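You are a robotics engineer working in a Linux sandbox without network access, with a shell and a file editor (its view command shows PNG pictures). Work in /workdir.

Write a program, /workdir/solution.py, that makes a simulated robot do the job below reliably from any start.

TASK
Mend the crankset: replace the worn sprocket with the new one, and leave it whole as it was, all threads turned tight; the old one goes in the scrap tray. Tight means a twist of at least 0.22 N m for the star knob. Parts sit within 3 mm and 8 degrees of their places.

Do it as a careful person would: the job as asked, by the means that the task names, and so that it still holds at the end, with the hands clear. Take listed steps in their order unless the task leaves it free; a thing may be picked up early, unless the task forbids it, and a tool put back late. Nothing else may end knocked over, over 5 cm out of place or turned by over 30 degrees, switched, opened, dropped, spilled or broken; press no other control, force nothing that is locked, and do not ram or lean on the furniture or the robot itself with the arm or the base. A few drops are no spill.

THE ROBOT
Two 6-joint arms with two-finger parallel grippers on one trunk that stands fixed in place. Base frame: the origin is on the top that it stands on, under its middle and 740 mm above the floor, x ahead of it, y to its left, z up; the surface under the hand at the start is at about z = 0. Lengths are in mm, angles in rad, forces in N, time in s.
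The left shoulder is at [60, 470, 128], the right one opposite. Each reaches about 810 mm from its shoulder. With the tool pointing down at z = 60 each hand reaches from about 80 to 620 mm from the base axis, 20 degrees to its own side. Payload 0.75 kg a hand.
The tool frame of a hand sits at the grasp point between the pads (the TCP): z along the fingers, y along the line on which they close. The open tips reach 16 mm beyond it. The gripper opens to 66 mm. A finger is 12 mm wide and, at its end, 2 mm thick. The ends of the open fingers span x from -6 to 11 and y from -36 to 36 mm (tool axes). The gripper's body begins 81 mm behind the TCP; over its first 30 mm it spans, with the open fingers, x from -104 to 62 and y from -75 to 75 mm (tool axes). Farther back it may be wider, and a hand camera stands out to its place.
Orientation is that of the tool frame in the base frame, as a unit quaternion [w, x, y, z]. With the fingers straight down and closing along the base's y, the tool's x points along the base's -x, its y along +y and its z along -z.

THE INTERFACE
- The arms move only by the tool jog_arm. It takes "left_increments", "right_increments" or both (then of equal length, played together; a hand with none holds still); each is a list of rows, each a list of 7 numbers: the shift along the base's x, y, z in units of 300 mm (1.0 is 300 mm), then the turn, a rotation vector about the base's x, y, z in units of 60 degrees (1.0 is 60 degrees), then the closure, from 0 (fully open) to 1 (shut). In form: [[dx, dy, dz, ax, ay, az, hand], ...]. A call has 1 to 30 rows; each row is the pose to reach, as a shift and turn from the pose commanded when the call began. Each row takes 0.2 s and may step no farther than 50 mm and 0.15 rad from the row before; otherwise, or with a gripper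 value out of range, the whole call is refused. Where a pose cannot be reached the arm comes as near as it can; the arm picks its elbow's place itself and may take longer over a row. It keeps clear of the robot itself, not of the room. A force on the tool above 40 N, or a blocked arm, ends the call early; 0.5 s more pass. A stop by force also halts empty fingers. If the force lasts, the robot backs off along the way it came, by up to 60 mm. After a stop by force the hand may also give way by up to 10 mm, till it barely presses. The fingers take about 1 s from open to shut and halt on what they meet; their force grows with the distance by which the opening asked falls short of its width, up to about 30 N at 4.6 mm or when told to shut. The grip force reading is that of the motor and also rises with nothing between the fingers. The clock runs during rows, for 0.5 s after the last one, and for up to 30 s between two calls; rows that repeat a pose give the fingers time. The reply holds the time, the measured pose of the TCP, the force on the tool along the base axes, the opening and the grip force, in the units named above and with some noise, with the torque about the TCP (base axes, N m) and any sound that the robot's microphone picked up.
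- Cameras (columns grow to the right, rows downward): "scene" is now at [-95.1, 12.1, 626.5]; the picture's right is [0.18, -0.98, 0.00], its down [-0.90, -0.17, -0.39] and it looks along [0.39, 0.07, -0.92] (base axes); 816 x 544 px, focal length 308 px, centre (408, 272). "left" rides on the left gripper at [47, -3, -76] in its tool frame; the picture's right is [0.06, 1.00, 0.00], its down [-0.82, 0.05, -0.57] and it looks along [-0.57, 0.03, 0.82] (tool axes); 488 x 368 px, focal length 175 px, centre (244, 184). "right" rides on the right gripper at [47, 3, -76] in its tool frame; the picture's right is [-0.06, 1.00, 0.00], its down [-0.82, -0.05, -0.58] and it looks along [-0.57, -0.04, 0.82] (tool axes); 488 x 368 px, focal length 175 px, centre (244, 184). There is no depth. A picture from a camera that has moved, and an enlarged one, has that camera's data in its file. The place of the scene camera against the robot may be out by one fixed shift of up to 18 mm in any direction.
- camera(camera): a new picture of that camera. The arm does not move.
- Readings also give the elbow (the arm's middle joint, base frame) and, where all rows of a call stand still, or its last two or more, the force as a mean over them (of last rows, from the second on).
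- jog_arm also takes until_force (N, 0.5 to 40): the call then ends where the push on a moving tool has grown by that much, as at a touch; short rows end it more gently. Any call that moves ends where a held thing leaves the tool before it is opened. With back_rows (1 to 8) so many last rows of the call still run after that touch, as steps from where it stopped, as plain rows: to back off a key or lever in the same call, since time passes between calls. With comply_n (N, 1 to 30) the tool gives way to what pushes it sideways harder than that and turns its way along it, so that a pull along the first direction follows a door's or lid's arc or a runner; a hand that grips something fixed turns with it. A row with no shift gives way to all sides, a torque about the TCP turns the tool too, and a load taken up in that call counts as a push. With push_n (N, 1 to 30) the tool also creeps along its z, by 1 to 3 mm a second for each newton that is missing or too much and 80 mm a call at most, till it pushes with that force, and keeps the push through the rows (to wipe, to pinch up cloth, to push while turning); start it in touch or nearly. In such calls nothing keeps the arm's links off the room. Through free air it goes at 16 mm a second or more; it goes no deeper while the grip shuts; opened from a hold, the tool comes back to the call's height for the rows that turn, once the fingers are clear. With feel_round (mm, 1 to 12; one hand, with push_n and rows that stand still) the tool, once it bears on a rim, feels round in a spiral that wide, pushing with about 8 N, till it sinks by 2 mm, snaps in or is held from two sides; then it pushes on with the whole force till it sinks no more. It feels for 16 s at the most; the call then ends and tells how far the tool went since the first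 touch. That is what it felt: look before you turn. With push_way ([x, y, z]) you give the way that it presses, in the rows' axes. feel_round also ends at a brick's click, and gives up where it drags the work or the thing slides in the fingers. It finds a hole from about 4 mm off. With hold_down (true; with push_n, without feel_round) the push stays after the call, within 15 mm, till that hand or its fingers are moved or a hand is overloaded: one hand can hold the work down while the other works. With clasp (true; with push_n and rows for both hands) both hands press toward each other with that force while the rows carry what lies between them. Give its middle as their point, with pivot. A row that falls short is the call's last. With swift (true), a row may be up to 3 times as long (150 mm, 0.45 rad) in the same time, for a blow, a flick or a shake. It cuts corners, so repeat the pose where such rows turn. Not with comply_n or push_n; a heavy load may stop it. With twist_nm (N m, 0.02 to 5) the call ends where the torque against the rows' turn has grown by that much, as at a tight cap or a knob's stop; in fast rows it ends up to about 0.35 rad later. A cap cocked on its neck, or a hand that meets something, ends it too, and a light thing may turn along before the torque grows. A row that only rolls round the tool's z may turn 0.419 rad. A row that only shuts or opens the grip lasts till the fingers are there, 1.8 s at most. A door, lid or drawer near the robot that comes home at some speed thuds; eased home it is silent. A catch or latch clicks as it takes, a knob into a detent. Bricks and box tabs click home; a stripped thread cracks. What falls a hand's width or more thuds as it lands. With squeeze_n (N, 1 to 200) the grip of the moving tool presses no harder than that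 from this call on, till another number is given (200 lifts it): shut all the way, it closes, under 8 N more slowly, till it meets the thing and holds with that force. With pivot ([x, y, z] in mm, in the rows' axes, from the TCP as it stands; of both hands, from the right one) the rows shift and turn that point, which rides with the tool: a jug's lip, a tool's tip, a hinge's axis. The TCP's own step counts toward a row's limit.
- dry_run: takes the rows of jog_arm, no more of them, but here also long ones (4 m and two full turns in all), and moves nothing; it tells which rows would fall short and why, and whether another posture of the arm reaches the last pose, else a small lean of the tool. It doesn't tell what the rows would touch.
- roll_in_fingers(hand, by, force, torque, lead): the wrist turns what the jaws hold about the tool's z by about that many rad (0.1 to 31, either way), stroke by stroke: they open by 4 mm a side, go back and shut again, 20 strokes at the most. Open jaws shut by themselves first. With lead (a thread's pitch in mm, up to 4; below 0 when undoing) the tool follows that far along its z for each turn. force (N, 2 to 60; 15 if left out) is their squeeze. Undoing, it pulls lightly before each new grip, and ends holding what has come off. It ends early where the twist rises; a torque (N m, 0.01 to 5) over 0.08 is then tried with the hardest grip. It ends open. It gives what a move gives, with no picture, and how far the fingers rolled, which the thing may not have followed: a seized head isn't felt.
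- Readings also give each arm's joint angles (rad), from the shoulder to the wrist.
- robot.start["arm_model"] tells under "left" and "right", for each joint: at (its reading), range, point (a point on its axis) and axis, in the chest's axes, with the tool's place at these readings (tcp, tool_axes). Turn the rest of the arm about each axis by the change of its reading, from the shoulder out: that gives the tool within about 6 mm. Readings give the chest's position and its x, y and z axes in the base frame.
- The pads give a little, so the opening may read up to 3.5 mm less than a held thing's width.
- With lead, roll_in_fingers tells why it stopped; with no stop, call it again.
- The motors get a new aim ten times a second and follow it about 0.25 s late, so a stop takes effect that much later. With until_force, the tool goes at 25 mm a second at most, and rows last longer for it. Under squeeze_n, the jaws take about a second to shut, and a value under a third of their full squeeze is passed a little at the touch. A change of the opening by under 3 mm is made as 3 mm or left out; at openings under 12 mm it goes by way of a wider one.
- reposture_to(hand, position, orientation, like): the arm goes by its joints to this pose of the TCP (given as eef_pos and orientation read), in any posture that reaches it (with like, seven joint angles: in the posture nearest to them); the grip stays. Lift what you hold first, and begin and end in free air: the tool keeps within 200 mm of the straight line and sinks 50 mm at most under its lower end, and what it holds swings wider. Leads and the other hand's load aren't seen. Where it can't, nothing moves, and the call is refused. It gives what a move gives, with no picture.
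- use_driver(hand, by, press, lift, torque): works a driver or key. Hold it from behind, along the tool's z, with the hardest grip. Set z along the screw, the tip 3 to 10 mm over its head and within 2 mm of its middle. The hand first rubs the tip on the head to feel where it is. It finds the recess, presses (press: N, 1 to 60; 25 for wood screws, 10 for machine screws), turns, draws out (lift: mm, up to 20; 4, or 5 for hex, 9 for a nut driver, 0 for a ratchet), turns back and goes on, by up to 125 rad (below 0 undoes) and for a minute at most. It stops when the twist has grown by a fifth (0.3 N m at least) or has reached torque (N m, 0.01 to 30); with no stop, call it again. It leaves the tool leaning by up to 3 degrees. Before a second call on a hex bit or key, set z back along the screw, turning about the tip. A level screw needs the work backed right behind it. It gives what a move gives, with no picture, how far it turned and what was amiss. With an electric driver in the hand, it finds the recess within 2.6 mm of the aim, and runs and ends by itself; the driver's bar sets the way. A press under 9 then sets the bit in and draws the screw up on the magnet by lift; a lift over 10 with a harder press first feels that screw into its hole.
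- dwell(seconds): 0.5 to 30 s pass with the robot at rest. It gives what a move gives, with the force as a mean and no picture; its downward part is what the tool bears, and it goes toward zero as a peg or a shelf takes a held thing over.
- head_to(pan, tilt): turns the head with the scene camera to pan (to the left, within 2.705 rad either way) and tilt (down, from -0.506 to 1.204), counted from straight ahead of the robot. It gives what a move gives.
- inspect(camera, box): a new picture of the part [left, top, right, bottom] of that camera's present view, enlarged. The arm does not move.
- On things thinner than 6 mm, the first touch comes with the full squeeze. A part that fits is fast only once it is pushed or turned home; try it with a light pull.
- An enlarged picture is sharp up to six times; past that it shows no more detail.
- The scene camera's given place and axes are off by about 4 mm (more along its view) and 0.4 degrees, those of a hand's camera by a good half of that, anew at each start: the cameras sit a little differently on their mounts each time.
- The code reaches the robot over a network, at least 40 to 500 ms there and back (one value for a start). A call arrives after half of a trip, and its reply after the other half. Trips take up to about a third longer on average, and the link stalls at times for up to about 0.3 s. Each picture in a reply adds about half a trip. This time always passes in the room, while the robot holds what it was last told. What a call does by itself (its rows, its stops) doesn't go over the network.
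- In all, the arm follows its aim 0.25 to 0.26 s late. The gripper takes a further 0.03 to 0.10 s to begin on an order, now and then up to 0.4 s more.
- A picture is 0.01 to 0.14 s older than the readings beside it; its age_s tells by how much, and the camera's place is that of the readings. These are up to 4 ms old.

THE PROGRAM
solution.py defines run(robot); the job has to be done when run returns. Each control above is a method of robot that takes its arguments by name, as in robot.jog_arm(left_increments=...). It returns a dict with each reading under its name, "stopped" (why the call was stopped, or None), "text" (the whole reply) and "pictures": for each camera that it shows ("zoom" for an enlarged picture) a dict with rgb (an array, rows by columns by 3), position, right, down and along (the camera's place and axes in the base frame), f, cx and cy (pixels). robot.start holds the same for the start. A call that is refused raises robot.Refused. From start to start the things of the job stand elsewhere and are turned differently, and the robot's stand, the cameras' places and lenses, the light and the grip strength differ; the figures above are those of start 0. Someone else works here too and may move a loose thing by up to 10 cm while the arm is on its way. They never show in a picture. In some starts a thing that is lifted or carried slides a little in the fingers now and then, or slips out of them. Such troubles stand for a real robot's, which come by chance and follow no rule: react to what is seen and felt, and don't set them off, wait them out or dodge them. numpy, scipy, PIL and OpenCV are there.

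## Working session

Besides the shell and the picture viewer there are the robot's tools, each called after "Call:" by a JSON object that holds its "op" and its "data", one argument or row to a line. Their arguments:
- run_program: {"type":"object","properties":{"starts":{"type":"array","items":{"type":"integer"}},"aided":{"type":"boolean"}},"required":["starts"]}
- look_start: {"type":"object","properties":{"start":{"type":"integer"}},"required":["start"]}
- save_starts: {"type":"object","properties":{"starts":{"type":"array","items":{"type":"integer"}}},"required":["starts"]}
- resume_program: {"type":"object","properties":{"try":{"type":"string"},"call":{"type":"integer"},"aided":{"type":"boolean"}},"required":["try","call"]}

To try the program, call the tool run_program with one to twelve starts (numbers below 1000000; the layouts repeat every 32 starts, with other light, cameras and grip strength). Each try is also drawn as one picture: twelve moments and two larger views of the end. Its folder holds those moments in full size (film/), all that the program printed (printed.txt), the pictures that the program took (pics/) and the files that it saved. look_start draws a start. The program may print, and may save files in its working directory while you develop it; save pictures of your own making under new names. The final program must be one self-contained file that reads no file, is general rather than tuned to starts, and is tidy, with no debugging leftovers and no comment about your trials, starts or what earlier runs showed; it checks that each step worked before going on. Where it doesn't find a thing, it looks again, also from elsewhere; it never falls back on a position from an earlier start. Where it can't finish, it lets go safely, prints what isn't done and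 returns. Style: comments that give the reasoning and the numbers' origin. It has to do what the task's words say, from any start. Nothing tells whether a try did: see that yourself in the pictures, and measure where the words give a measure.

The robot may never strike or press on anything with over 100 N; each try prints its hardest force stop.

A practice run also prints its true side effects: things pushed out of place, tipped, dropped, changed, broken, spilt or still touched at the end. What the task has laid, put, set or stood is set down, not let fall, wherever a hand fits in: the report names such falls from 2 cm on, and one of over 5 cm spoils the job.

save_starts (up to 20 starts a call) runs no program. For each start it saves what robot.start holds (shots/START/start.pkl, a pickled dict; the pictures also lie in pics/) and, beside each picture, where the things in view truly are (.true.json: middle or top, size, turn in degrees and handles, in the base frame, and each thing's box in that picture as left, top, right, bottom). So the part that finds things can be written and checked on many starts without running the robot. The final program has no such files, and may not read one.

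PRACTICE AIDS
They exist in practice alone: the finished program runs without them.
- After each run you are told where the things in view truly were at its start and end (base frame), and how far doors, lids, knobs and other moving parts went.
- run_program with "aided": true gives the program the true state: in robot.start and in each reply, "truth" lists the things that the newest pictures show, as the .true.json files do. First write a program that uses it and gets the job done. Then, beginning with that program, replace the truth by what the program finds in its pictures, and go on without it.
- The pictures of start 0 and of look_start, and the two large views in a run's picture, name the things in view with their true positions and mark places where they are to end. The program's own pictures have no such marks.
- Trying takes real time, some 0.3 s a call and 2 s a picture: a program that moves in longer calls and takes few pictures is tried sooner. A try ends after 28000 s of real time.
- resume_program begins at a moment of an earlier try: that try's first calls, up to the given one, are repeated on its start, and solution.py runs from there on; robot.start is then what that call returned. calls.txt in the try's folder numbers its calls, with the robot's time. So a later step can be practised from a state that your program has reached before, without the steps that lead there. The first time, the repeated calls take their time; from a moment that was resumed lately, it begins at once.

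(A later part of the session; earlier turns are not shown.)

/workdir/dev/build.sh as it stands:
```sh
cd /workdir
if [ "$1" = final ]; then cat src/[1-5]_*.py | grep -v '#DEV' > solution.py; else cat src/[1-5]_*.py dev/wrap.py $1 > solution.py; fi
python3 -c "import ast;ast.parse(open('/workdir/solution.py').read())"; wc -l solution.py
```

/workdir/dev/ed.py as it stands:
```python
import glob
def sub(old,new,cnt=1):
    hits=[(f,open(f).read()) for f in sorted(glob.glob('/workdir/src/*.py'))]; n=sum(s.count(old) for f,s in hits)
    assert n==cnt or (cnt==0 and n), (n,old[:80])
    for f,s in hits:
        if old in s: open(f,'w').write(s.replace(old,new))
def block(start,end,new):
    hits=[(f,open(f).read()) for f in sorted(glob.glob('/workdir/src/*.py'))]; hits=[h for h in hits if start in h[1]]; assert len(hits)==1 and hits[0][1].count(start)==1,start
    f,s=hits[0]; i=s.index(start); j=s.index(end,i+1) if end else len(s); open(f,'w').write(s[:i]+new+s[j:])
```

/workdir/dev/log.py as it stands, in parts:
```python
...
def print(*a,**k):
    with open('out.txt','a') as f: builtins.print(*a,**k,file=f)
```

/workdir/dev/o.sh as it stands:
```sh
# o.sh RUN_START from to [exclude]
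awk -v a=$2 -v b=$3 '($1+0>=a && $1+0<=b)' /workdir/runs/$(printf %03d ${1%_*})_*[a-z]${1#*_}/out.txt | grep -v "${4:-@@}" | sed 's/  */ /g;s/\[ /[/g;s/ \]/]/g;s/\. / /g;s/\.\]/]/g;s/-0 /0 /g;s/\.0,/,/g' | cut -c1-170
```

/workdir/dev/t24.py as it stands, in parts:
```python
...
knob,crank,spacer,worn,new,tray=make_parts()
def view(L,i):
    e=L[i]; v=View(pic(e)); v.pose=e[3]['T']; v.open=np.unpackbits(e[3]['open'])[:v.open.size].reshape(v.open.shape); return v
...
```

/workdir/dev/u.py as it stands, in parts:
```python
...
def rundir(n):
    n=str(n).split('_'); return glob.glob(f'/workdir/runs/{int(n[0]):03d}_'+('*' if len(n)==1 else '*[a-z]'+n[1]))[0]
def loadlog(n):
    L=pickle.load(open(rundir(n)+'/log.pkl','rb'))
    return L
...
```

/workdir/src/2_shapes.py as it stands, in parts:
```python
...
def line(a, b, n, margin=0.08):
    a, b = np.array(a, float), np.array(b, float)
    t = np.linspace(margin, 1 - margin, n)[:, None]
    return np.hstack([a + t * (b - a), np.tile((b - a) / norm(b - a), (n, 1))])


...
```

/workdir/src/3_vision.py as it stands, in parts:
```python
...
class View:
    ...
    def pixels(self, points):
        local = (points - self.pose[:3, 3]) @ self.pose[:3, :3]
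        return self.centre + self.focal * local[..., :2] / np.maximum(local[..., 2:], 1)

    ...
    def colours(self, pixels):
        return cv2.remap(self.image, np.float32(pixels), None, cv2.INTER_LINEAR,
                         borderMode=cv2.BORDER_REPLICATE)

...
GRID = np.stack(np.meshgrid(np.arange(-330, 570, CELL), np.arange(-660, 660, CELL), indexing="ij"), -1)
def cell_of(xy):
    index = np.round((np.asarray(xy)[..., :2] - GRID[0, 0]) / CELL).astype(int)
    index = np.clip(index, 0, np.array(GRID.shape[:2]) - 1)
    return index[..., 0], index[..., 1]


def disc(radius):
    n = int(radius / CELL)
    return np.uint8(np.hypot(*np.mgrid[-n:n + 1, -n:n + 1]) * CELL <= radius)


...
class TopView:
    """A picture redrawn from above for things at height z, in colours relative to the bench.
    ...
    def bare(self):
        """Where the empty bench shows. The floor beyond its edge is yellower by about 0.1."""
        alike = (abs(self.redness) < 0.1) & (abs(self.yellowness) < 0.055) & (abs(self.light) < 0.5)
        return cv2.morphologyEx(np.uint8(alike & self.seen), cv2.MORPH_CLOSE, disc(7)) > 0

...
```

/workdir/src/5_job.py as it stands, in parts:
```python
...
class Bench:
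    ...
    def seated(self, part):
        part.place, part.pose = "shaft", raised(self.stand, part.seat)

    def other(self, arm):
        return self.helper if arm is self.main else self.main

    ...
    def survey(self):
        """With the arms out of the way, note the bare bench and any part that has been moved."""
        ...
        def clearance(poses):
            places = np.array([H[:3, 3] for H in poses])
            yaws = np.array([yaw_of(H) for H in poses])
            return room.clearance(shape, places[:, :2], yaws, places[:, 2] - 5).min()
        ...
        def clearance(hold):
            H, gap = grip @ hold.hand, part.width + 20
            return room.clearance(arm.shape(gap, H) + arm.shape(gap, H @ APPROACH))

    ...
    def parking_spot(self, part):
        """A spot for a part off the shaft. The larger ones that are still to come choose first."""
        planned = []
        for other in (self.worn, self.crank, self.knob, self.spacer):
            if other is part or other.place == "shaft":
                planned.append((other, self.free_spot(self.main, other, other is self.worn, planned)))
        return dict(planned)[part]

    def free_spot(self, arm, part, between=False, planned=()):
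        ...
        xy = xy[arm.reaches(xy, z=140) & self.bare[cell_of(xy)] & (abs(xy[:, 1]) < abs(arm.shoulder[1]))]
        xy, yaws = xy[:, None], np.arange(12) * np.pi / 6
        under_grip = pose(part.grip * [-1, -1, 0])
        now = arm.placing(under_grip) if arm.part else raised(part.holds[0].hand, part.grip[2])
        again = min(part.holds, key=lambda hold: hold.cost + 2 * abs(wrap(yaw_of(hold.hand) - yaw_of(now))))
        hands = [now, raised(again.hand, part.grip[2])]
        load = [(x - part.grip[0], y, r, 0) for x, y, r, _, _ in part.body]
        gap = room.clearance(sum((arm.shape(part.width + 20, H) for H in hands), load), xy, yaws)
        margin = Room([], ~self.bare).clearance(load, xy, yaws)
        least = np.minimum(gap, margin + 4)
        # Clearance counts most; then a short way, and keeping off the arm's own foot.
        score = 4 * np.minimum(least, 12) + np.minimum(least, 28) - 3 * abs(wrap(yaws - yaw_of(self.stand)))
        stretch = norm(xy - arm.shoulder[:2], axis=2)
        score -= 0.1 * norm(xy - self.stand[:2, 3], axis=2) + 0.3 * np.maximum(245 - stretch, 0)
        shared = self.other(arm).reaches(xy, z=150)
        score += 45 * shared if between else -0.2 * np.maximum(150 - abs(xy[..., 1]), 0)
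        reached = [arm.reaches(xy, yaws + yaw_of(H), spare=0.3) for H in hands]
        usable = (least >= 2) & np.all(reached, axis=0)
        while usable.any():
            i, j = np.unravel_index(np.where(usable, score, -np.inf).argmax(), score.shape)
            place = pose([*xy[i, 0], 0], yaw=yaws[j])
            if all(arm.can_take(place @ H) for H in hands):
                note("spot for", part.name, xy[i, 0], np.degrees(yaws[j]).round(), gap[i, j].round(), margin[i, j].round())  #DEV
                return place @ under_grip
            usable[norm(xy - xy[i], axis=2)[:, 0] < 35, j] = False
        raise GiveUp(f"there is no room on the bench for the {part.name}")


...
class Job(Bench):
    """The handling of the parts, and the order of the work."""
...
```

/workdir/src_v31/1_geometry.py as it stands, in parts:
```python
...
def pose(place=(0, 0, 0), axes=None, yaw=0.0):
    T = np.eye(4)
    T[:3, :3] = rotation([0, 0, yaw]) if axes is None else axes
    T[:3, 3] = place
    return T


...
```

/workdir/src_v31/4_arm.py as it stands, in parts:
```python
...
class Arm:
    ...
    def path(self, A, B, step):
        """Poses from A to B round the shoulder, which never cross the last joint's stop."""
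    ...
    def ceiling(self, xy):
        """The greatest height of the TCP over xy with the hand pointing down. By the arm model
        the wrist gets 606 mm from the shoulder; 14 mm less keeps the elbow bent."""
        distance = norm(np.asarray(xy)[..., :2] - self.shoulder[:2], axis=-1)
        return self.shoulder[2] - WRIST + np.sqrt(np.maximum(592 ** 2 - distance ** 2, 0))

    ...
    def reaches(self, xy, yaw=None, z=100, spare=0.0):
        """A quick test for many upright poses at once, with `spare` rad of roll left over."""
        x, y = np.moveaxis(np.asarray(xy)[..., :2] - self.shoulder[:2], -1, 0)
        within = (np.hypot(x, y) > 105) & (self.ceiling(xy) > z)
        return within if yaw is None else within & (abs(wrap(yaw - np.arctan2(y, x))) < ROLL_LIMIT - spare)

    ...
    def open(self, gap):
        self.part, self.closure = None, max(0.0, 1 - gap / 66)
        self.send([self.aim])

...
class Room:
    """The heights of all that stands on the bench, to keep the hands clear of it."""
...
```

Call:
{"op": "run_program", "data": {
  "starts": [2,21,17,9,11,29],
  "aided": true
}}

```text
start 2: the program ran to its end; ended at 913 s after 499 calls; force stops 0; side effects: cd crank on the floor; picture: runs/032_start2/film.png
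truly, at the start (base frame, mm): new sprocket middle [154.0, 80.0, 11.0], turned -145.0 degrees; shaft spacer middle [50.0, 240.0, 80.0], turned 90.0 degrees; crank arm middle [98.0, 240.0, 122.0], turned 0.0 degrees; star knob middle [50.0, 240.0, 119.0], turned 90.0 degrees; worn sprocket middle [50.0, 240.0, 61.0], turned 90.0 degrees; scrap tray top [70.0, -160.0, 4.0], turned 90.0 degrees
truly, at the end (base frame, mm): new sprocket middle [154.0, 80.0, 11.0], turned -145.0 degrees; shaft spacer middle [50.0, 240.0, 80.0], turned 90.0 degrees; star knob middle [213.0, 179.0, 14.0], turned 128.0 degrees; worn sprocket middle [50.0, 240.0, 61.0], turned 90.0 degrees; scrap tray top [70.0, -160.0, 4.0], turned 90.0 degrees
Stopped: the crank was not found lying where it can be taken. Not done: fit the crank.
calls 500 time 913.2 cpu 161

start 21: the program ran to its end; ended at 344 s after 195 calls; force stops 0; side effects: none; picture: runs/032_start21/film.png
truly, at the start (base frame, mm): new sprocket middle [14.0, -177.0, 11.0], turned -138.0 degrees; shaft spacer middle [150.0, -140.0, 80.0], turned -90.0 degrees; crank arm middle [102.0, -140.0, 122.0], turned -180.0 degrees; star knob middle [150.0, -140.0, 119.0], turned -90.0 degrees; worn sprocket middle [150.0, -140.0, 61.0], turned -90.0 degrees; scrap tray top [130.0, 260.0, 4.0], turned -90.0 degrees; sealed grease tub middle [520.0, -420.0, 30.0], turned -103.0 degrees
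truly, at the end (base frame, mm): new sprocket middle [14.0, -177.0, 11.0], turned -138.0 degrees; shaft spacer middle [150.0, -140.0, 80.0], turned -89.0 degrees; crank arm middle [82.0, -34.0, 13.0], turned -132.0 degrees; star knob middle [286.0, -363.0, 14.0], turned -61.0 degrees; worn sprocket middle [150.0, -140.0, 61.0], turned -90.0 degrees; scrap tray top [130.0, 260.0, 4.0], turned -90.0 degrees; sealed grease tub middle [520.0, -420.0, 30.0], turned -103.0 degrees
Stopped: the crank lies where the hand cannot get at it. Not done: remove the crank; remove the spacer; fit the spacer; fit the crank.
calls 196 time 312.1 cpu 52

start 17: the program ran to its end; ended at 913 s after 427 calls; force stops 0; side effects: none; picture: runs/032_start17/film.png
truly, at the start (base frame, mm): new sprocket middle [139.0, -41.0, 11.0], turned -119.0 degrees; shaft spacer middle [150.0, -240.0, 80.0], turned -90.0 degrees; crank arm middle [102.0, -240.0, 122.0], turned -180.0 degrees; star knob middle [150.0, -240.0, 119.0], turned -90.0 degrees; worn sprocket middle [150.0, -240.0, 61.0], turned -90.0 degrees; scrap tray top [130.0, 160.0, 4.0], turned -90.0 degrees; leaflet middle [428.0, -170.0, 133.0], turned -91.0 degrees; sealed grease tub middle [520.0, -520.0, 30.0], turned -103.0 degrees
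truly, at the end (base frame, mm): new sprocket middle [139.0, -41.0, 11.0], turned -119.0 degrees; shaft spacer middle [150.0, -240.0, 80.0], turned -90.0 degrees; crank arm middle [100.0, -240.0, 119.0], turned -180.0 degrees; star knob middle [38.0, -148.0, 14.0], turned -57.0 degrees; worn sprocket middle [150.0, -240.0, 61.0], turned -90.0 degrees; scrap tray top [130.0, 160.0, 4.0], turned -90.0 degrees; sealed grease tub middle [520.0, -520.0, 30.0], turned -103.0 degrees; leaflet middle [428.0, -170.0, 133.0], turned -91.0 degrees
The new sprocket is on, the star knob is tight and the worn one is in the tray.
calls 428 time 912.6 cpu 81

start 9: the program ran to its end; ended at 759 s after 423 calls; force stops 0; side effects: none; picture: runs/032_start9/film.png
truly, at the start (base frame, mm): new sprocket middle [154.0, 240.0, 11.0], turned -67.0 degrees; shaft spacer middle [0.0, 190.0, 80.0], turned 90.0 degrees; crank arm middle [48.0, 190.0, 122.0], turned 0.0 degrees; star knob middle [0.0, 190.0, 119.0], turned 90.0 degrees; worn sprocket middle [0.0, 190.0, 61.0], turned 90.0 degrees; scrap tray top [20.0, -210.0, 4.0], turned 90.0 degrees
truly, at the end (base frame, mm): new sprocket middle [154.0, 240.0, 11.0], turned -67.0 degrees; shaft spacer middle [0.0, 190.0, 80.0], turned 90.0 degrees; crank arm middle [50.0, 190.0, 119.0], turned 0.0 degrees; star knob middle [-111.0, 143.0, 14.0], turned 100.0 degrees; worn sprocket middle [0.0, 190.0, 61.0], turned 90.0 degrees; scrap tray top [20.0, -210.0, 4.0], turned 90.0 degrees
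The new sprocket is on, the star knob is tight and the worn one is in the tray.
calls 424 time 758.7 cpu 38

start 11: the program ran to its end; ended at 570 s after 359 calls; force stops 0; side effects: none; picture: runs/032_start11/film.png
truly, at the start (base frame, mm): new sprocket middle [256.0, 109.0, 11.0], turned -153.0 degrees; shaft spacer middle [100.0, 190.0, 80.0], turned 90.0 degrees; crank arm middle [148.0, 190.0, 122.0], turned 0.0 degrees; star knob middle [100.0, 190.0, 119.0], turned 90.0 degrees; worn sprocket middle [100.0, 190.0, 61.0], turned 90.0 degrees; scrap tray top [120.0, -210.0, 4.0], turned 90.0 degrees; scrap tray middle [120.0, -210.0, 16.0], turned 90.0 degrees
truly, at the end (base frame, mm): new sprocket middle [256.0, 109.0, 11.0], turned -153.0 degrees; shaft spacer middle [100.0, 190.0, 80.0], turned 90.0 degrees; crank arm middle [150.0, 190.0, 119.0], turned 0.0 degrees; star knob middle [217.0, 285.0, 14.0], turned 163.0 degrees; worn sprocket middle [100.0, 190.0, 61.0], turned 90.0 degrees; scrap tray top [120.0, -210.0, 4.0], turned 90.0 degrees; scrap tray middle [120.0, -210.0, 16.0], turned 90.0 degrees
The new sprocket is on, the star knob is tight and the worn one is in the tray.
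calls 360 time 570.0 cpu 22

start 29: the program ran to its end; ended at 751 s after 424 calls; force stops 0; side effects: none; picture: runs/032_start29/film.png
truly, at the start (base frame, mm): new sprocket middle [172.0, 66.0, 11.0], turned 40.0 degrees; shaft spacer middle [150.0, 240.0, 80.0], turned 90.0 degrees; crank arm middle [198.0, 240.0, 122.0], turned 0.0 degrees; star knob middle [150.0, 240.0, 119.0], turned 90.0 degrees; worn sprocket middle [150.0, 240.0, 61.0], turned 90.0 degrees; scrap tray top [170.0, -160.0, 4.0], turned 90.0 degrees
truly, at the end (base frame, mm): new sprocket middle [172.0, 66.0, 11.0], turned 40.0 degrees; shaft spacer middle [150.0, 240.0, 80.0], turned 90.0 degrees; crank arm middle [200.0, 240.0, 119.0], turned 0.0 degrees; star knob middle [310.0, 175.0, 14.0], turned 137.0 degrees; worn sprocket middle [150.0, 240.0, 61.0], turned 91.0 degrees; scrap tray top [170.0, -160.0, 4.0], turned 90.0 degrees
The new sprocket is on, the star knob is tight and the worn one is in the tray.
calls 425 time 751.4 cpu 118
```

```bash
cd /workdir && bash dev/o.sh 32_2 170 10000 "reach\|lower\|travel" | cut -c1-140 | head -90; bash dev/o.sh 32_21 190 10000 "reach\|lower\|travel" | head -14
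```

```text
170 shut crank 17.2 [-1 5 1]
171 INJECT crank [54 238.4 118]
172 SOUND heard: thud
173 LOST crank [104.8 238.2 137.6]
180 aim [-2.1 2.5 0] [[2.4 -12.4 14.9 1.9 -16.9 5.4]
183 shaft crank [0.9 0.4 -9.3 1.5 -3.6 1.9] 0.52 T[208, 306, 13.0],-118,88
186 spot crank 0 [80.4 276.3 0.7] -21.0 0.38
186 spot crank 88 [197.6 255 1] -28.0 0.91
186 == remove crank
188 grasp ODD 0 14 room 30.0
191 locate crank [196.1 256.5 1.9] [-1.4 1.4 1.9 -1.3 3 -1.4] 0.69 T[208, 306, 13.0],-118,88
205 shut crank 22.1 [-2 3 5]
209 spot for crank [-51 141] 330.0 9.0 26.0
211 grip crank [5 -2.8 -3.6 -5.2 -2.7 0.7] [-6.7 -0.2 26.6] 0.63 22.1 T[-40, 192, 35.0],-118,88
223 locate crank [-55.1 144.3 -1.3] [-4.4 1.7 -1.3 0.4 1.4 -1.2] 0.77 T[-42, 195, 13.0],-120,88
227 grasp ODD 40 0 room 4.0
229 locate crank [-53.2 144.6 -1.5] [1.6 0.4 -0.6 -0.3 -1.7 0.5] 0.95 T[-42, 195, 13.0],-120,88
241 shut crank 22.3 [0 -2 3]
245 spot for crank [12 105] 30.0 15.0 33.0
256 locate crank [-32.5 80 -1.7] [-0.2 -0.6 -1.7 -0.4 0.5 0.1] 0.84 T[4, 107, 32.0],32,1
259 grasp ODD 0 25 room 9.0
262 locate crank [-32 78.3 -1.5] [0.3 -1.8 0.8 -0.1 -0.1 1.1] 0.88 T[4, 107, 32.0],32,1
269 shut crank 17.2 [1 4 2]
291 spot for crank [246 348] 60.0 27.0 9.0
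294 grip crank [-0.2 -0.9 0 -0.2 0.2 0] [-51.3 0.4 18.4] 0.94 17.2 T[240, 349, 60.0],60,1
309 locate crank [220.2 307.7 -0.3] [0.2 0.5 -0.3 -0.1 0 0.1] 0.86 T[238, 352, 32.0],60,1
311 grasp 0 0 room 23.0
314 locate crank [220.8 308.7 -0.8] [0.5 1 -0.5 -0.1 0.2 0.1] 0.77 T[238, 352, 32.0],60,1
324 shut crank 17.2 [1 1 7]
327 grip crank [-0.9 0.4 1.9 -2.8 1.5 -0.6] [49.4 0 17.2] 0.75 17.2 T[238, 352, 59.0],60,1
338 locate crank [221.1 307.1 -0.4] [-1.3 -1.1 -0.4 -0.3 0.2 -1.1] 0.75 T[240, 350, 32.0],59,1
338 == remove spacer
342 spot for worn sprocket [219 -39] 0.0 26.0 14.0
344 spot for spacer [-33 141] 0.0 27.0 77.0
346 stand [0.2 -0.4 0.2 -0.1 0.1 0] 0.93
354 shut spacer 24.6 [0 2 2]
355 INJECT spacer [55.6 235.8 101.4]
357 LOST spacer [55.2 237.8 122.5]
364 aim [-2.5 -5.1 0] [[4 -10.7 17.2 -2.1 -17 2.2]
367 shaft spacer [0.2 -0.4 -0.5 0.1 0.4 1] 0.81 T[50, 240, 80.0],90,0
367 == remove spacer
371 spot for worn sprocket [219 -39] 0.0 26.0 14.0
373 spot for spacer [-33 141] 0.0 27.0 78.0
375 stand [-0.2 -0.1 -0.2 0 0 -0] 0.91
387 shut spacer 24.6 [-1 -2 1]
390 grip spacer [0.2 0 2.3 0.1 -0.4 -1] [-0.2 0.1 18.1] 0.86 24.6 T[-39, 145, 35.0],90,1
397 locate spacer [-33.2 143.1 -0.8] [-0.1 0.2 -0.8 0.1 -0.1 -0.1] 0.88 T[-39, 145, 9.0],90,0
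397 == fit spacer
399 grasp 0 0 room 26.0
401 locate spacer [-33.2 143.1 -0.8] [0.1 0.1 0 0.1 -0.1 0] 0.88 T[-39, 145, 9.0],90,0
412 shut spacer 24.6 [0 3 3]
415 grip spacer [-0.2 0.2 0 0.1 -0.1 0.1] [-0.2 0.1 19.8] 0.88 24.6 T[48, 239, 148.0],90,1
418 stand [0 0.4 0.1 0.1 0 0.1] 0.96
419 grip spacer [0 0 0 0.1 0.1 0] [-0.2 0.2 19.8] 0.84 24.6 T[50, 240, 128.0],90,0
434 seated 1.1741290790013466
439 shaft spacer [1 0.1 -1.8 -0.1 0 -1.1] 0.75 T[50, 240, 80.0],90,0
439 == fit crank
441 grasp 0 0 room 24.0
443 locate crank [221.7 307.3 0.3] [0.5 0.2 1 -0.4 0.6 0.3] 0.8 T[240, 350, 32.0],59,1
450 shut crank 17.2 [-3 3 -0]
452 SOUND heard: thud
452 STOPPED stopped in row 8 (left hand): the held thing left the tool; the commanded pose is now the measured one [] [237.9 336.7 154.5] [7
452 LOST crank [237.9 336.7 154.5]
459 aim [8.2 -4.1 0] [[0.2 -13.6 4.9 -3.4 -6.8 -6.5]
461 spot crank 0 [-179.5 290.6 -1.7] -40.0 0.34
461 spot crank 68 [-113 260.1 2.1] -58.0 0.41
464 spot crank 0 [-157.5 340.9 -2.7] -51.0 0.39
464 spot crank 44 [-99.1 279.5 2.1] -62.0 0.42
465 spot crank 0 [269 -605.5 -2.4] 117.0 0.29
465 spot crank 86 [248.9 -552.1 -0.5] 2.0 0.43
468 spot crank 0 [-293.3 -26.1 -5.1] -16.0 0.33
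468 spot crank 96 [-200.4 -29.8 -44.3] 75.0 0.47
469 spot crank 0 [-143.6 329.8 2.4] -69.0 0.33
469 spot crank 91 [-117 301.7 0.6] -49.0 0.44
470 spot crank 0 [270.4 -622.2 -3.1] 120.0 0.42
470 spot crank 87 [221.4 -546.7 0.2] 1.0 0.41
473 spot crank 0 [-162.9 329.5 0.3] -59.0 0.34
473 spot crank 88 [-133.1 286.2 1.2] -52.0 0.37
474 spot crank 0 [273.4 -617 -2.9] 118.0 0.39
474 spot crank 87 [255.8 -557.5 0.6] 3.0 0.43
486 spot crank 0 [12.9 291.7 3.2] -170.0 0.37
486 spot crank 88 [-155 248.4 -1.4] -107.0 0.51
490 spot crank 0 [-198.3 259.9 0.4] -10.0 0.42
490 spot crank 75 [-137.5 284.5 -35.5] -97.0 0.47
494 spot crank 0 [-199.1 265.1 -2.2] -14.0 0.33
494 spot crank 68 [-147.5 243.6 3.4] -91.0 0.46
498 spot crank 0 [-131.9 85.3 0.8] -116.0 0.35
498 spot crank 31 [-172.3 -7.1 -8.6] -14.0 0.37
498 Traceback (most recent call last):
192 spot crank 0 [32 29.8 3.5] -86.0 0.43
192 spot crank 87 [38.4 -67.1 -5.3] 138.0 0.7
193 spot crank 0 [12.3 -179.8 2.3] 57.0 0.26
193 spot crank 86 [38.1 -67 -5] 138.0 0.71
194 spot crank 0 [304.8 153.9 -0.1] 170.0 0.29
194 spot crank 33 [242.2 185 -5.6] 1.0 0.38
195 spot crank 0 [497 -417.5 -2.8] -50.0 0.29
195 spot crank 88 [539 -475.9 -88.1] 140.0 0.35
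195 == remove crank
195 Traceback (most recent call last):
```

View /workdir/runs/032_start2/film.png

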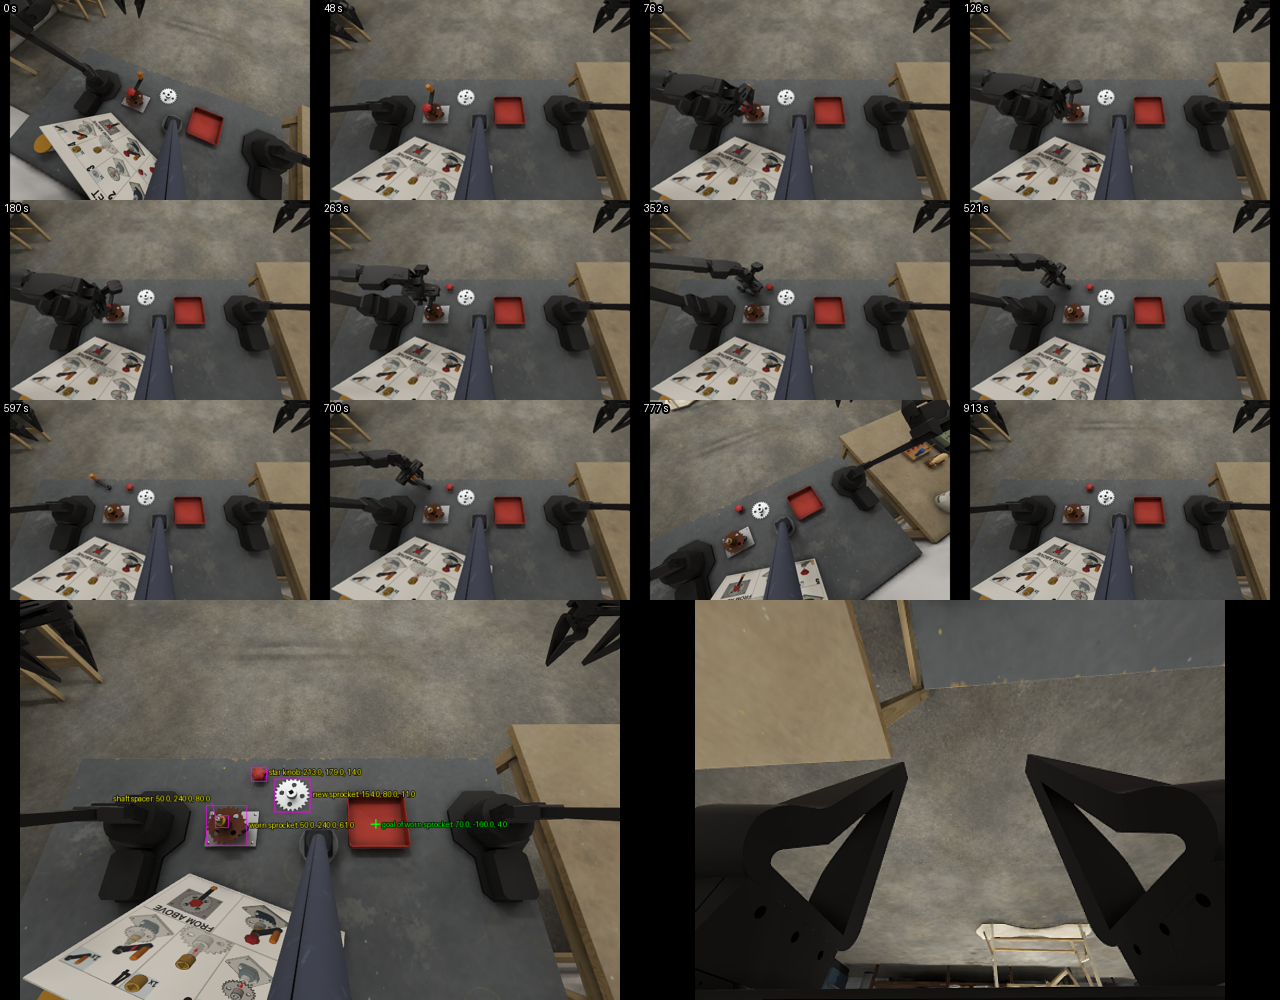

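```bash
cd /workdir && sed -n 171,262p src/3_vision.py; cat dev/t24.py | head -40; cat dev/u.py | head -40
```

```text
# Maps of the bench have a cell every 3 mm and cover all that the arms reach from above.
CELL = 3.0
GRID = np.stack(np.meshgrid(np.arange(-330, 570, CELL), np.arange(-660, 660, CELL), indexing="ij"), -1)


def cell_of(xy):
    index = np.round((np.asarray(xy)[..., :2] - GRID[0, 0]) / CELL).astype(int)
    index = np.clip(index, 0, np.array(GRID.shape[:2]) - 1)
    return index[..., 0], index[..., 1]


def disc(radius):
    n = int(radius / CELL)
    return np.uint8(np.hypot(*np.mgrid[-n:n + 1, -n:n + 1]) * CELL <= radius)


def distance_to(mask):
    return CELL * cv2.distanceTransform(np.uint8(~mask), cv2.DIST_L2, 5)


class TopView:
    """A picture redrawn from above for things at height z, in colours relative to the bench.

    Ratios to the bench's own colour cancel the light and the camera's colour cast.
    """

    def __init__(self, view, z, blur=0.5):
        points = np.dstack([GRID, np.full(GRID.shape[:2], z)])
        pixels = view.pixels(points)
        self.seen = view.shows(pixels) & (apply(inv(view.pose), points)[..., 2] > 20)
        r, g, b = cv2.split(np.log(cv2.GaussianBlur(view.colours(pixels), (0, 0), blur) ** 2 + 4))
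        # The strip between the two arms' feet is bench for certain.
        strip = self.seen & (abs(GRID[..., 0] - 70) < 120) & (abs(GRID[..., 1]) < 360)
        bench = strip if strip.sum() > 500 else self.seen
        self.light, self.redness, self.yellowness = [c - np.median(c[bench]) for c in (g, r - g, g - b)]

    def likeness(self, colour):
        """From 0 to 1, how well each cell has that colour."""
        saturation = np.hypot(self.redness, self.yellowness)
        if colour == "steel":
            return self.seen * (saturation < 0.25) * np.clip(self.light + 0.1, 0, 1)
        # Hues lie at 4 to 14 degrees for knob and tray, 30 for rust, 60 to 78 for handle and brass.
        low, high, least = {"red": (-15, 19, 0.55), "rust": (19, 45, 0.3), "yellow": (48, 95, 0.4)}[colour]
        hue = np.degrees(np.arctan2(self.yellowness, self.redness))
        return np.float32(self.seen & (hue > low) & (hue < high) & (saturation > least))

    def patches(self, colour, radius, allowed=True):
        """Up to four places (x, y) of round patches of that colour and size, the likeliest first."""
        inner, gap, outer = disc(radius), disc(1.2 * radius + 6), disc(1.2 * radius + 18)
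        band = outer - np.pad(gap, (len(outer) - len(gap)) // 2)

        def mean(values, area):
            return cv2.filter2D(np.float32(values), -1, np.float32(area / area.sum()))
        likeness = self.likeness(colour)
        ground = self.bare() + (colour != "red") * self.likeness("red")     # the bench or the tray
        score = allowed * (mean(likeness, inner) - mean(likeness, band)) * mean(ground, band) ** 2
        found = []
        while len(found) < 4 and score.max() > 0.02:
            found.append(GRID.reshape(-1, 2)[score.argmax()])
            score[norm(GRID - found[-1], axis=2) < 1.5 * radius + 12] = 0
        return found

    def red_rectangle(self, sides):
        """The pose of a red area with about these sides, the shorter along its x; or None."""
        red = cv2.morphologyEx(np.uint8(self.likeness("red")), cv2.MORPH_CLOSE, disc(9))
        for contour in cv2.findContours(red, cv2.RETR_EXTERNAL, cv2.CHAIN_APPROX_NONE)[0]:
            middle, size, angle = cv2.minAreaRect(np.float32(GRID[contour[:, 0, 1], contour[:, 0, 0]]))
            if (abs(np.sort(size) - sides) < 25).all():
                return pose([*middle, 0], yaw=np.radians(angle + 90 * (size[0] > size[1])))
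        return None

    def bare(self):
        """Where the empty bench shows. The floor beyond its edge is yellower by about 0.1."""
        alike = (abs(self.redness) < 0.1) & (abs(self.yellowness) < 0.055) & (abs(self.light) < 0.5)
        return cv2.morphologyEx(np.uint8(alike & self.seen), cv2.MORPH_CLOSE, disc(7)) > 0

    def white_sheets(self, known):
        """White areas that stand out from their ground: the instruction card, a tall tent."""
        white = np.uint8(self.seen & (self.light > 0.5) & ~known)
        white = cv2.morphologyEx(white, cv2.MORPH_CLOSE, disc(15))
        sheets = np.zeros(white.shape, bool)
        for contour in cv2.findContours(white, cv2.RETR_EXTERNAL, cv2.CHAIN_APPROX_SIMPLE)[0]:
            inside = cv2.fillPoly(np.zeros_like(white), [cv2.convexHull(contour)], 1) > 0
            around = (abs(distance_to(inside) - 12) < 6) & self.seen
            if inside.sum() * CELL ** 2 > 600 and around.any() and \
                    np.percentile(self.light[inside], 75) - np.median(self.light[around]) > 0.5:
                sheets |= inside
        return sheets


from u import *
exec(open('/workdir/solution.py').read())
np.set_printoptions(precision=2)
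knob,crank,spacer,worn,new,tray=make_parts()
def view(L,i):
    e=L[i]; v=View(pic(e)); v.pose=e[3]['T']; v.open=np.unpackbits(e[3]['open'])[:v.open.size].reshape(v.open.shape); return v
if __name__=='__main__':
    L=loadlog('14_29'); ims=[]
    for i in (449,453,487,492,499):
        v=view(L,i); o=[]
        for knob.posture in knob.postures:
            T=search(v,knob.outline,knob.turns(level(L[i][3]['fits'][-1][0])),20)
            T,q=refine([v],knob.outline,T,[20,20,5,.01,.01,.1],level(T)); o.append(f'{q:.2f} {T[:3,3].round()}')
            if knob.posture is knob.postures[1]:
                im=pic(L[i])['rgb'][:368,:488,::-1].copy()
                for u_ in v.project(knob.outline,T)[1]: cv2.circle(im,tuple(int(round(c)) for c in u_),0,(0,255,0),-1)
                ims.append(im)
        print(i,*o)
    cv2.imwrite('m.png',cv2.resize(np.hstack([ims[0][60:310,150:400],ims[2][70:320,110:360]]),None,fx=2.5,fy=2.5))
    # spacer outline
    cases=[]
    for d in sorted(glob.glob('/workdir/runs/01[34]_*')):
        L=pickle.load(open(d+'/log.pkl','rb'))
        for l in open(d+'/out.txt'):
            w=l.split()
            if len(w)>2 and w[1] in('locate','grip','shaft') and w[2]=='spacer':
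                T,_,g=L[int(w[0])][3]['fits'][0]
                if g.mean()>.62: cases.append((w[1],view(L,int(w[0])),T))
    for r in (11.6,12,12.3,12.6):
        def f(eye):
            e=ring(r,18,48); return e[e[:,:2]@eye[:2]>0]
        o={}
        for k,v,T in cases:
            p,px,n=v.project(f,T)
            if len(p):
                found,c=v.nearest_edges(px,n,5); m=((found-px)*n).sum(1); o.setdefault(k,[]).append((np.median(m),np.mean((abs(m)<1)&(c>0))))
        print(r,{k:np.r_[np.mean(x,0),np.std(x,0)[0]].round(2) for k,x in o.items()})
import numpy as np, cv2, json, pickle, sys, glob
sys.path.insert(0,'/workdir/dev')
from mont import mont
np.set_printoptions(suppress=True,linewidth=170,precision=3)
def loadpic(path):
    d=json.load(open(path.replace('.png','.json')))
    d={k:(np.array(v) if isinstance(v,list) else v) for k,v in d.items()}
    d['rgb']=cv2.imread(path)[:,:,::-1].copy(); return d
def rundir(n):
    n=str(n).split('_'); return glob.glob(f'/workdir/runs/{int(n[0]):03d}_'+('*' if len(n)==1 else '*[a-z]'+n[1]))[0]
def loadlog(n):
    L=pickle.load(open(rundir(n)+'/log.pkl','rb'))
    return L
def pic(e):
    p=dict(list(e[2]['pictures'].values())[0]); p['rgb']=cv2.imdecode(p['rgb'],1); return p
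def rect(p,c,z,half,res,gain=1,grid=10):
    n=int(2*half/res); u=(np.arange(n)+.5)*res-half
    X,Y=np.meshgrid(c[0]+u,c[1]-u); P=np.stack([X,Y,0*X+z],-1)-p['position']
    d=P@p['along']; mx=p['cx']+p['f']*(P@p['right'])/d-.5; my=p['cy']+p['f']*(P@p['down'])/d-.5
    im=cv2.remap(p['rgb'][:,:,::-1],mx.astype('f'),my.astype('f'),cv2.INTER_CUBIC)
    im=np.clip(im*float(gain),0,255).astype('uint8')
    if grid:
        for a in np.arange(-(half//grid)*grid,half,grid):
            for b in np.arange(-(half//grid)*grid,half,grid):
                cv2.circle(im,(int((a+half)/res),int((b+half)/res)),2 if a==0 or b==0 else 1,(0,255,0),-1)
    return im
```

```bash
cd /workdir && cat dev/wrap.py; for s in 100 101 102 103 104 105 106 107 108 109 110 111; do echo -n "$s: "; bash dev/o.sh 28_$s 0 60 | grep "crankset\|spot for" | sed 's/^[0-9]* //;s/spot for //;s/worn sprocket/W/;s/star knob/K/' | tr '\n' ';' | cut -c1-230; echo; done
```

```text
# ---- development wrapper
import pickle, traceback, time
np.set_printoptions(suppress=True, linewidth=170, precision=1)
LOG = []; TRUTH = {}; NOW = [0]; PICS = [None]
class Logged:
    def __init__(s, r):
        s.r = r; s.start = r.start; s.Refused = r.Refused; s.add('start', {}, r.start)
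    def add(s, n, k, r):
        q = {a: b for a, b in r.items() if a != 'pictures'}
        q['pictures'] = {c: {a: (b if a != 'rgb' else cv2.imencode('.png', b)[1]) for a, b in p.items()} for c, p in r.get('pictures', {}).items()}
        LOG.append((n, k, q, {}))
        if q['pictures']: PICS[0] = len(LOG) - 1; TRUTH.clear()
        for t in r.get('truth') or []:
            if 'centre' in t: TRUTH[t['name']] = t
        NOW[0] = r.get('time_s', NOW[0])
        for l in r.get('text', '').splitlines():
            if any(w in l.lower() for w in ('sound', 'thud', 'crack', 'click', 'heard')): note('SOUND', l[:150])
    def __getattr__(s, n):
        f = getattr(s.r, n)
        def g(**k):
            r = f(**k); s.add(n, k, r); return r
        return g
def note(*a):
    with open('out.txt', 'a') as f: print(len(LOG) - 1, *a, file=f)
def dev_err(A, H): return np.r_[A[:3, 3] - H[:3, 3], np.degrees(rotvec(A[:3, :3] @ H[:3, :3].T))].round(1)
def dev_true(part): return ' '.join(f"T{t['centre']},{t['yaw']},{t['tilt']}" for n, t in TRUTH.items() if part.name in n)
def dev_look(arm, view):
    view.index = len(LOG) - 1
    LOG[-1][3].update(T=view.pose.copy(), open=np.packbits(view.open), fits=[])
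    if arm: LOG[-1][3].update(H=arm.hand(), gap=arm.gap, G=arm.in_hand if arm.part else None, part=arm.part and arm.part.name)
def dev_fit(matches, T, good):
    k = 0
    for view, points, *_ in matches:
        if hasattr(view, 'index'): LOG[view.index][3]['fits'].append((T, view.pixels(apply(T, points)), good[k:k + len(points)]))
        k += len(points)
run0 = run
def run(robot):
    t = time.process_time()
    try: run0(Logged(robot))
    except Exception: note(traceback.format_exc()); print(traceback.format_exc()[-400:])
    finally:
        pickle.dump(LOG, open('log.pkl', 'wb')); print('calls', len(LOG), 'time', NOW[0], 'cpu', round(time.process_time() - t))
100: crankset [88.9 192.9 8.7] -0.0 0.94;W [246 -48] 0.0 20.0 20.0;crank [-33 195] 300.0 29.0 38.0;K [219 285] 30.0 40.0 25.0;spacer [282 150] 30.0 30.0 24.0;

101: crankset [92.2 242.4 4.3] 0.4 0.87;W [264 -39] 0.0 22.0 13.0;crank [3 150] 330.0 27.0 59.0;K [264 177] 0.0 28.0 47.0;spacer [-33 240] 300.0 28.0 86.0;

102: crankset [104.8 194.5 8.8] -0.2 0.94;W [264 -39] 0.0 17.0 21.0;crank [246 312] 0.0 46.0 25.0;K [291 141] 0.0 30.0 29.0;spacer [3 204] 30.0 16.0 56.0;

103: crankset [102.5 145.2 3.4] -0.3 0.92;W [120 -75] 0.0 29.0 42.0;crank [192 258] 0.0 29.0 37.0;K [-15 213] 0.0 30.0 61.0;spacer [-24 132] 330.0 20.0 69.0;

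104: crankset [144.4 -249.8 14.3] 179.6 0.86;W [12 -147] 150.0 29.0 41.0;crank [300 -273] 150.0 32.0 24.0;K [282 -372] 150.0 31.0 45.0;spacer [129 -120] 90.0 28.0 70.0;

105: crankset [1.7 193.1 5] 0.4 0.93;W [120 69] 0.0 29.0 40.0;crank [-114 294] 0.0 28.0 50.0;K [192 132] 30.0 23.0 19.0;spacer [-105 168] 330.0 12.0 28.0;

106: crankset [47.1 232.1 6.4] 0.1 0.9;W [219 -39] 0.0 22.0 12.0;crank [-51 150] 330.0 33.0 35.0;K [-96 276] 0.0 27.0 50.0;spacer [219 177] 0.0 32.0 51.0;

107: crankset [100.4 199 7] 0.2 0.91;W [138 33] 0.0 31.0 38.0;crank [-24 195] 300.0 28.0 58.0;K [219 285] 30.0 32.0 24.0;spacer [282 312] 0.0 30.0 24.0;

108: crankset [139.3 -238.7 3.4] -179.8 0.88;W [102 -75] 180.0 16.0 22.0;crank [3 -147] 150.0 32.0 31.0;K [237 -147] 180.0 24.0 50.0;spacer [-33 -219] 120.0 25.0 27.0;

109: crankset [98 189.8 13.3] 0.1 0.93;W [102 -75] 0.0 14.0 8.0;crank [-42 222] 0.0 28.0 44.0;K [228 276] 30.0 38.0 27.0;spacer [291 150] 30.0 32.0 25.0;

110: crankset [-8.3 243.8 10.1] -0.2 0.9;W [147 -12] 0.0 29.0 26.0;crank [-96 150] 330.0 33.0 39.0;K [-123 294] 0.0 29.0 66.0;spacer [192 213] 30.0 27.0 27.0;

111: crankset [146.9 -244.1 9.9] -179.9 0.88;W [156 -66] 180.0 39.0 56.0;crank [300 -300] 120.0 31.0 30.0;K [291 -399] 240.0 28.0 63.0;spacer [-33 -237] 210.0 22.0 20.0;
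```

```bash
cd /workdir && bash dev/build.sh && cd dev && cat > t40.py <<'EOF'
from t24 import *
ims=[]
for s in range(100,112):
    L=loadlog(f'28_{s}')
    idx=[i for i,e in enumerate(L) if e[0]=='camera' and e[1].get('camera')=='scene']
    v=view(L,idx[2]); tv=TopView(v,0,blur=1.5); b=tv.bare()
    o=cv2.morphologyEx(np.uint8(b),cv2.MORPH_OPEN,disc(15))
    c=max(cv2.findContours(o,cv2.RETR_EXTERNAL,cv2.CHAIN_APPROX_SIMPLE)[0],key=cv2.contourArea)
    im=np.uint8(np.clip(v.colours(v.pixels(np.dstack([GRID,0*GRID[...,0]])))**2,0,255))[:,:,::-1].copy()
    im[b]=im[b]*[.6,1.3,.6]
    cv2.polylines(im,[cv2.convexHull(c)],True,(0,0,255))
    ims.append(im[::-1,::-1])
cv2.imwrite('m.png',np.vstack([np.hstack(ims[i:i+3]) for i in range(0,12,3)]))
EOF
python3 t40.py
```

```text
1986 solution.py
```

View /workdir/dev/m.png

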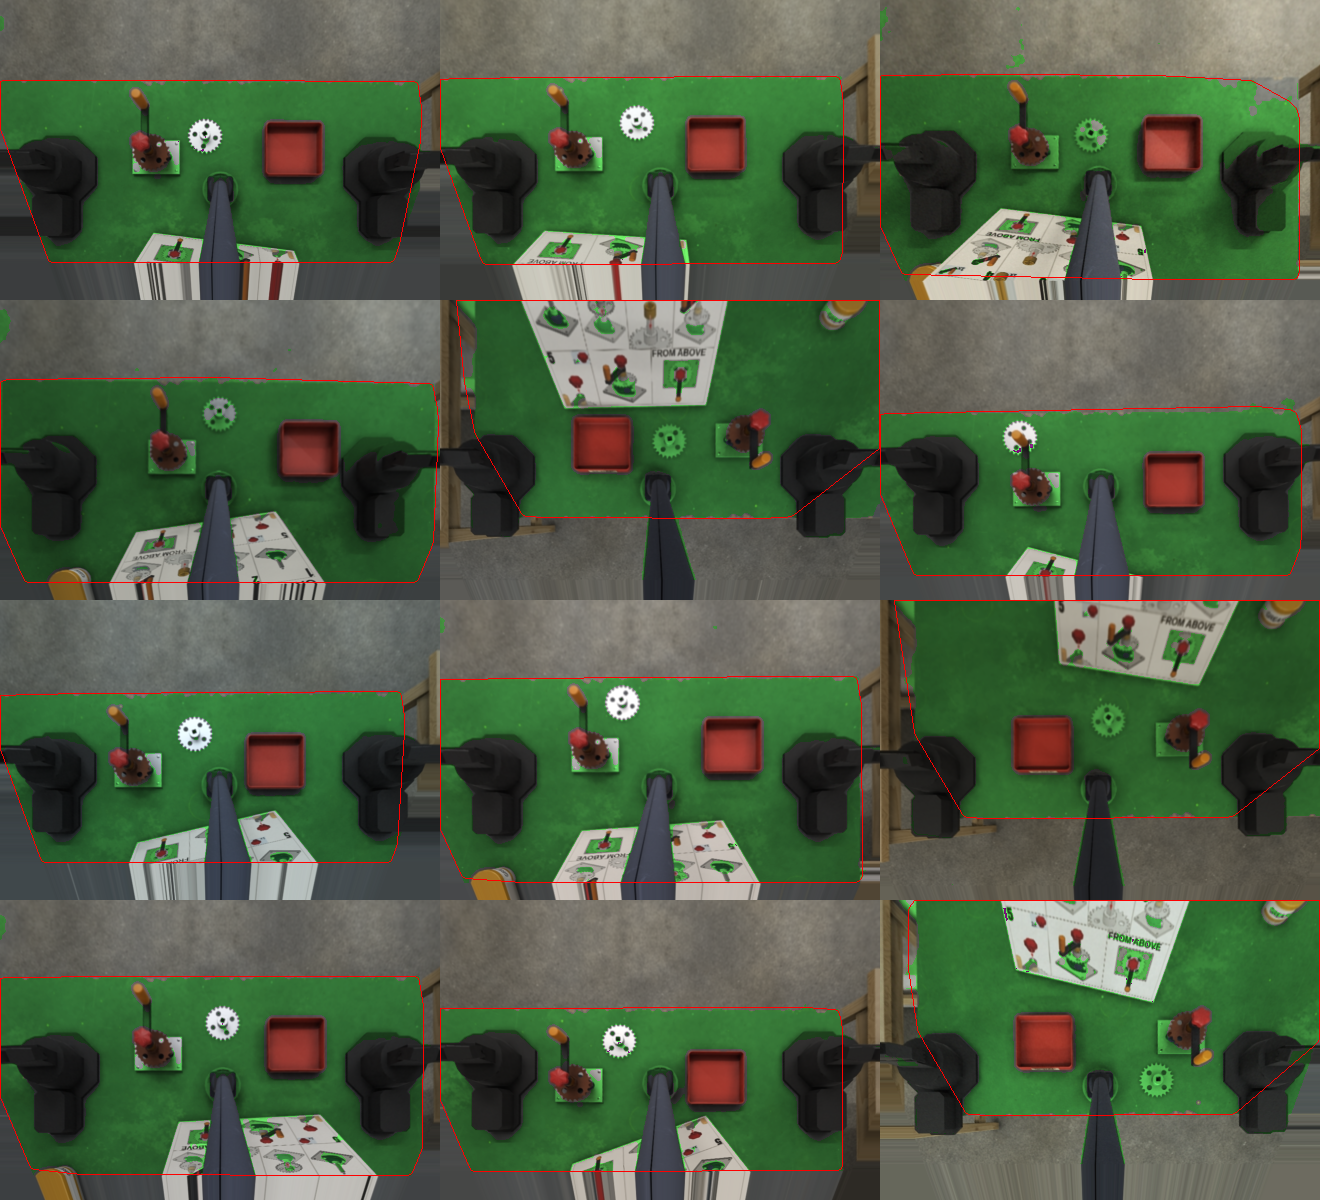

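```bash
cd /workdir && cat > /tmp/e.py <<'EOF'
import sys; sys.path.insert(0,'/workdir/dev')
from ed import *
sub("""class TopView:
""", """def beyond(bare):
    \"\"\"What lies beyond the edges of a bench whose empty parts are given.\"\"\"
    broad = cv2.morphologyEx(np.uint8(bare), cv2.MORPH_OPEN, disc(15))
    bench = max(cv2.findContours(broad, cv2.RETR_EXTERNAL, cv2.CHAIN_APPROX_SIMPLE)[0], key=cv2.contourArea)
    return cv2.fillPoly(np.zeros_like(broad), [cv2.convexHull(bench)], 1) == 0


class TopView:
""")
sub("""        least = np.minimum(gap, margin + 4)
""", """        least = np.minimum(gap, margin + 4)
""")
sub("""        margin = Room([], ~self.bare).clearance(load, xy, yaws)
""", """        margin, edge = [Room([], area).clearance(load, xy, yaws) for area in (~self.bare, beyond(self.bare))]
""")
sub("""        # Clearance counts most; then a short way, and keeping off the arm's own foot.
""", """        # Clearance counts most; then a short way, and keeping off the bench's edge and the arm's foot.
""")
sub("""        shared = self.other(arm).reaches(xy, z=150)
""", """        score -= EDGE * np.maximum(120 - edge, 0) ** 2
        shared = self.other(arm).reaches(xy, z=150)
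""")
sub("gap[i, j].round(), margin[i, j].round())", "gap[i, j].round(), margin[i, j].round(), 'edge', edge[i, j].round())")
EOF
python3 /tmp/e.py && bash dev/build.sh && cd dev && cat > t41.py <<'EOF'
from t24 import *
import t24
class R:
    class Refused(Exception): pass
    def dry_run(s,**k): return {'text':''}
def job(name):
    L=loadlog(name); r=R(); r.start=dict(L[0][2]); r.start['pictures']={c:{**p,'rgb':cv2.imdecode(p['rgb'],1)} for c,p in r.start['pictures'].items()}
    J=Job(r); lines=[l.replace('[',' ').replace(']',' ').split() for l in open(rundir(name)+'/out.txt')]
    c=[l for l in lines if l[1:2]==['crankset']][-1]; J.stand=pose([float(c[2]),float(c[3]),0],yaw=np.radians(float(c[5])))
    for p in (J.worn,J.spacer,J.crank,J.knob): J.seated(p)
    c=max([l for l in lines[:12] if l[1:3]==['spot','new']],key=lambda l:float(l[-1])); J.new.pose=pose([float(c[5]),float(c[6]),0])
    idx=[i for i,e in enumerate(L) if e[0]=='camera' and e[1].get('camera')=='scene']; v=view(L,idx[1])
    J.look_at_scene=lambda *a:v; J.withdraw=lambda a:None; J.still_there=lambda *a:True; J.survey()
    J.main,J.helper=sorted(J.arms,key=lambda arm:-arm.ceiling(J.stand[:2,3])); return J,v
if __name__=='__main__':
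  out=[]; t24.note=lambda *a: out.append(a); ims=[]
  for s in range(100,112):
    J,v=job(f'28_{s}')
    im=np.uint8(np.clip(1.5*v.colours(v.pixels(np.dstack([GRID,0*GRID[...,0]])))**2,0,255))[:,:,::-1].copy()
    for t24.EDGE,col in ((0,(0,0,255)),(float(sys.argv[1]),(0,255,0))):
        out.clear(); J.parking_spot(J.knob)
        print(s,t24.EDGE,'; '.join(f'{o[1][:6]} {o[4]:.0f} {o[5]:.0f} e{o[7]:.0f}' for o in out))
        for o in out:
            r,c=cell_of(o[2]); cv2.circle(im,(int(c),int(r)),{'wo':17,'cr':3,'st':7,'sp':4}[o[1][:2]],col)
            if o[1]=='crank': d=19*np.array([np.sin(np.radians(o[3])),np.cos(np.radians(o[3]))]); cv2.line(im,tuple(np.int32([c,r]-d)),tuple(np.int32([c,r]+d)),col)
    ims.append(im[::-1,::-1])
  cv2.imwrite('m.png',np.vstack([np.hstack(ims[i:i+3]) for i in range(0,12,3)]))
EOF
python3 t41.py 0.003
```

```text
1994 solution.py
100 0 worn s 23 23 e35; crank 28 27 e157; star k 34 24 e92; spacer 30 24 e38
100 0.003 worn s 12 13 e161; crank 28 27 e157; star k 34 24 e92; spacer 25 76 e164
101 0 worn s 19 13 e20; crank 28 62 e178; star k 32 46 e50; spacer 28 59 e185
101 0.003 worn s 28 36 e146; crank 25 26 e207; star k 26 54 e185; spacer 25 27 e104
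102 0 worn s 21 14 e26; crank 60 24 e27; star k 30 33 e41; spacer 18 62 e263
102 0.003 worn s 12 19 e44; crank 26 21 e99; star k 16 55 e263; spacer 24 75 e104
103 0 worn s 33 41 e170; crank 32 52 e214; star k 29 25 e137; spacer 29 33 e83
103 0.003 worn s 33 41 e170; crank 32 52 e214; star k 29 25 e137; spacer 29 33 e83
104 0 worn s 29 35 e41; crank 33 28 e247; star k 32 54 e254; spacer 26 79 e188
104 0.003 worn s 32 29 e197; crank 28 55 e100; star k 31 49 e254; spacer 21 71 e233
105 0 worn s 29 41 e71; crank 28 42 e73; star k 17 43 e134; spacer 27 28 e47
105 0.003 worn s 29 41 e71; crank 29 35 e142; star k 17 43 e134; spacer 18 79 e98
106 0 worn s 22 14 e23; crank 30 36 e61; star k 24 54 e158; spacer 32 51 e62
106 0.003 worn s 27 33 e83; crank 25 36 e115; star k 28 42 e53; spacer 24 33 e197
107 0 worn s 28 38 e149; crank 29 54 e220; star k 37 24 e71; spacer 30 29 e35
107 0.003 worn s 28 38 e149; crank 29 54 e220; star k 33 24 e98; spacer 16 72 e236
108 0 worn s 11 20 e137; crank 25 34 e274; star k 32 43 e50; spacer 26 80 e104
108 0.003 worn s 11 20 e137; crank 25 34 e274; star k 28 87 e95; spacer 29 94 e254
109 0 worn s 9 8 e182; crank 28 50 e151; star k 36 27 e92; spacer 31 24 e38
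109 0.003 worn s 9 8 e182; crank 28 50 e151; star k 36 27 e92; spacer 22 74 e239
110 0 worn s 28 24 e38; crank 29 26 e97; star k 30 34 e68; spacer 28 27 e38
110 0.003 worn s 28 24 e38; crank 29 37 e130; star k 26 69 e140; spacer 25 30 e173
111 0 worn s 33 54 e181; crank 34 30 e238; star k 32 79 e245; spacer 29 124 e182
111 0.003 worn s 33 54 e181; crank 34 30 e238; star k 32 79 e245; spacer 29 124 e182
```

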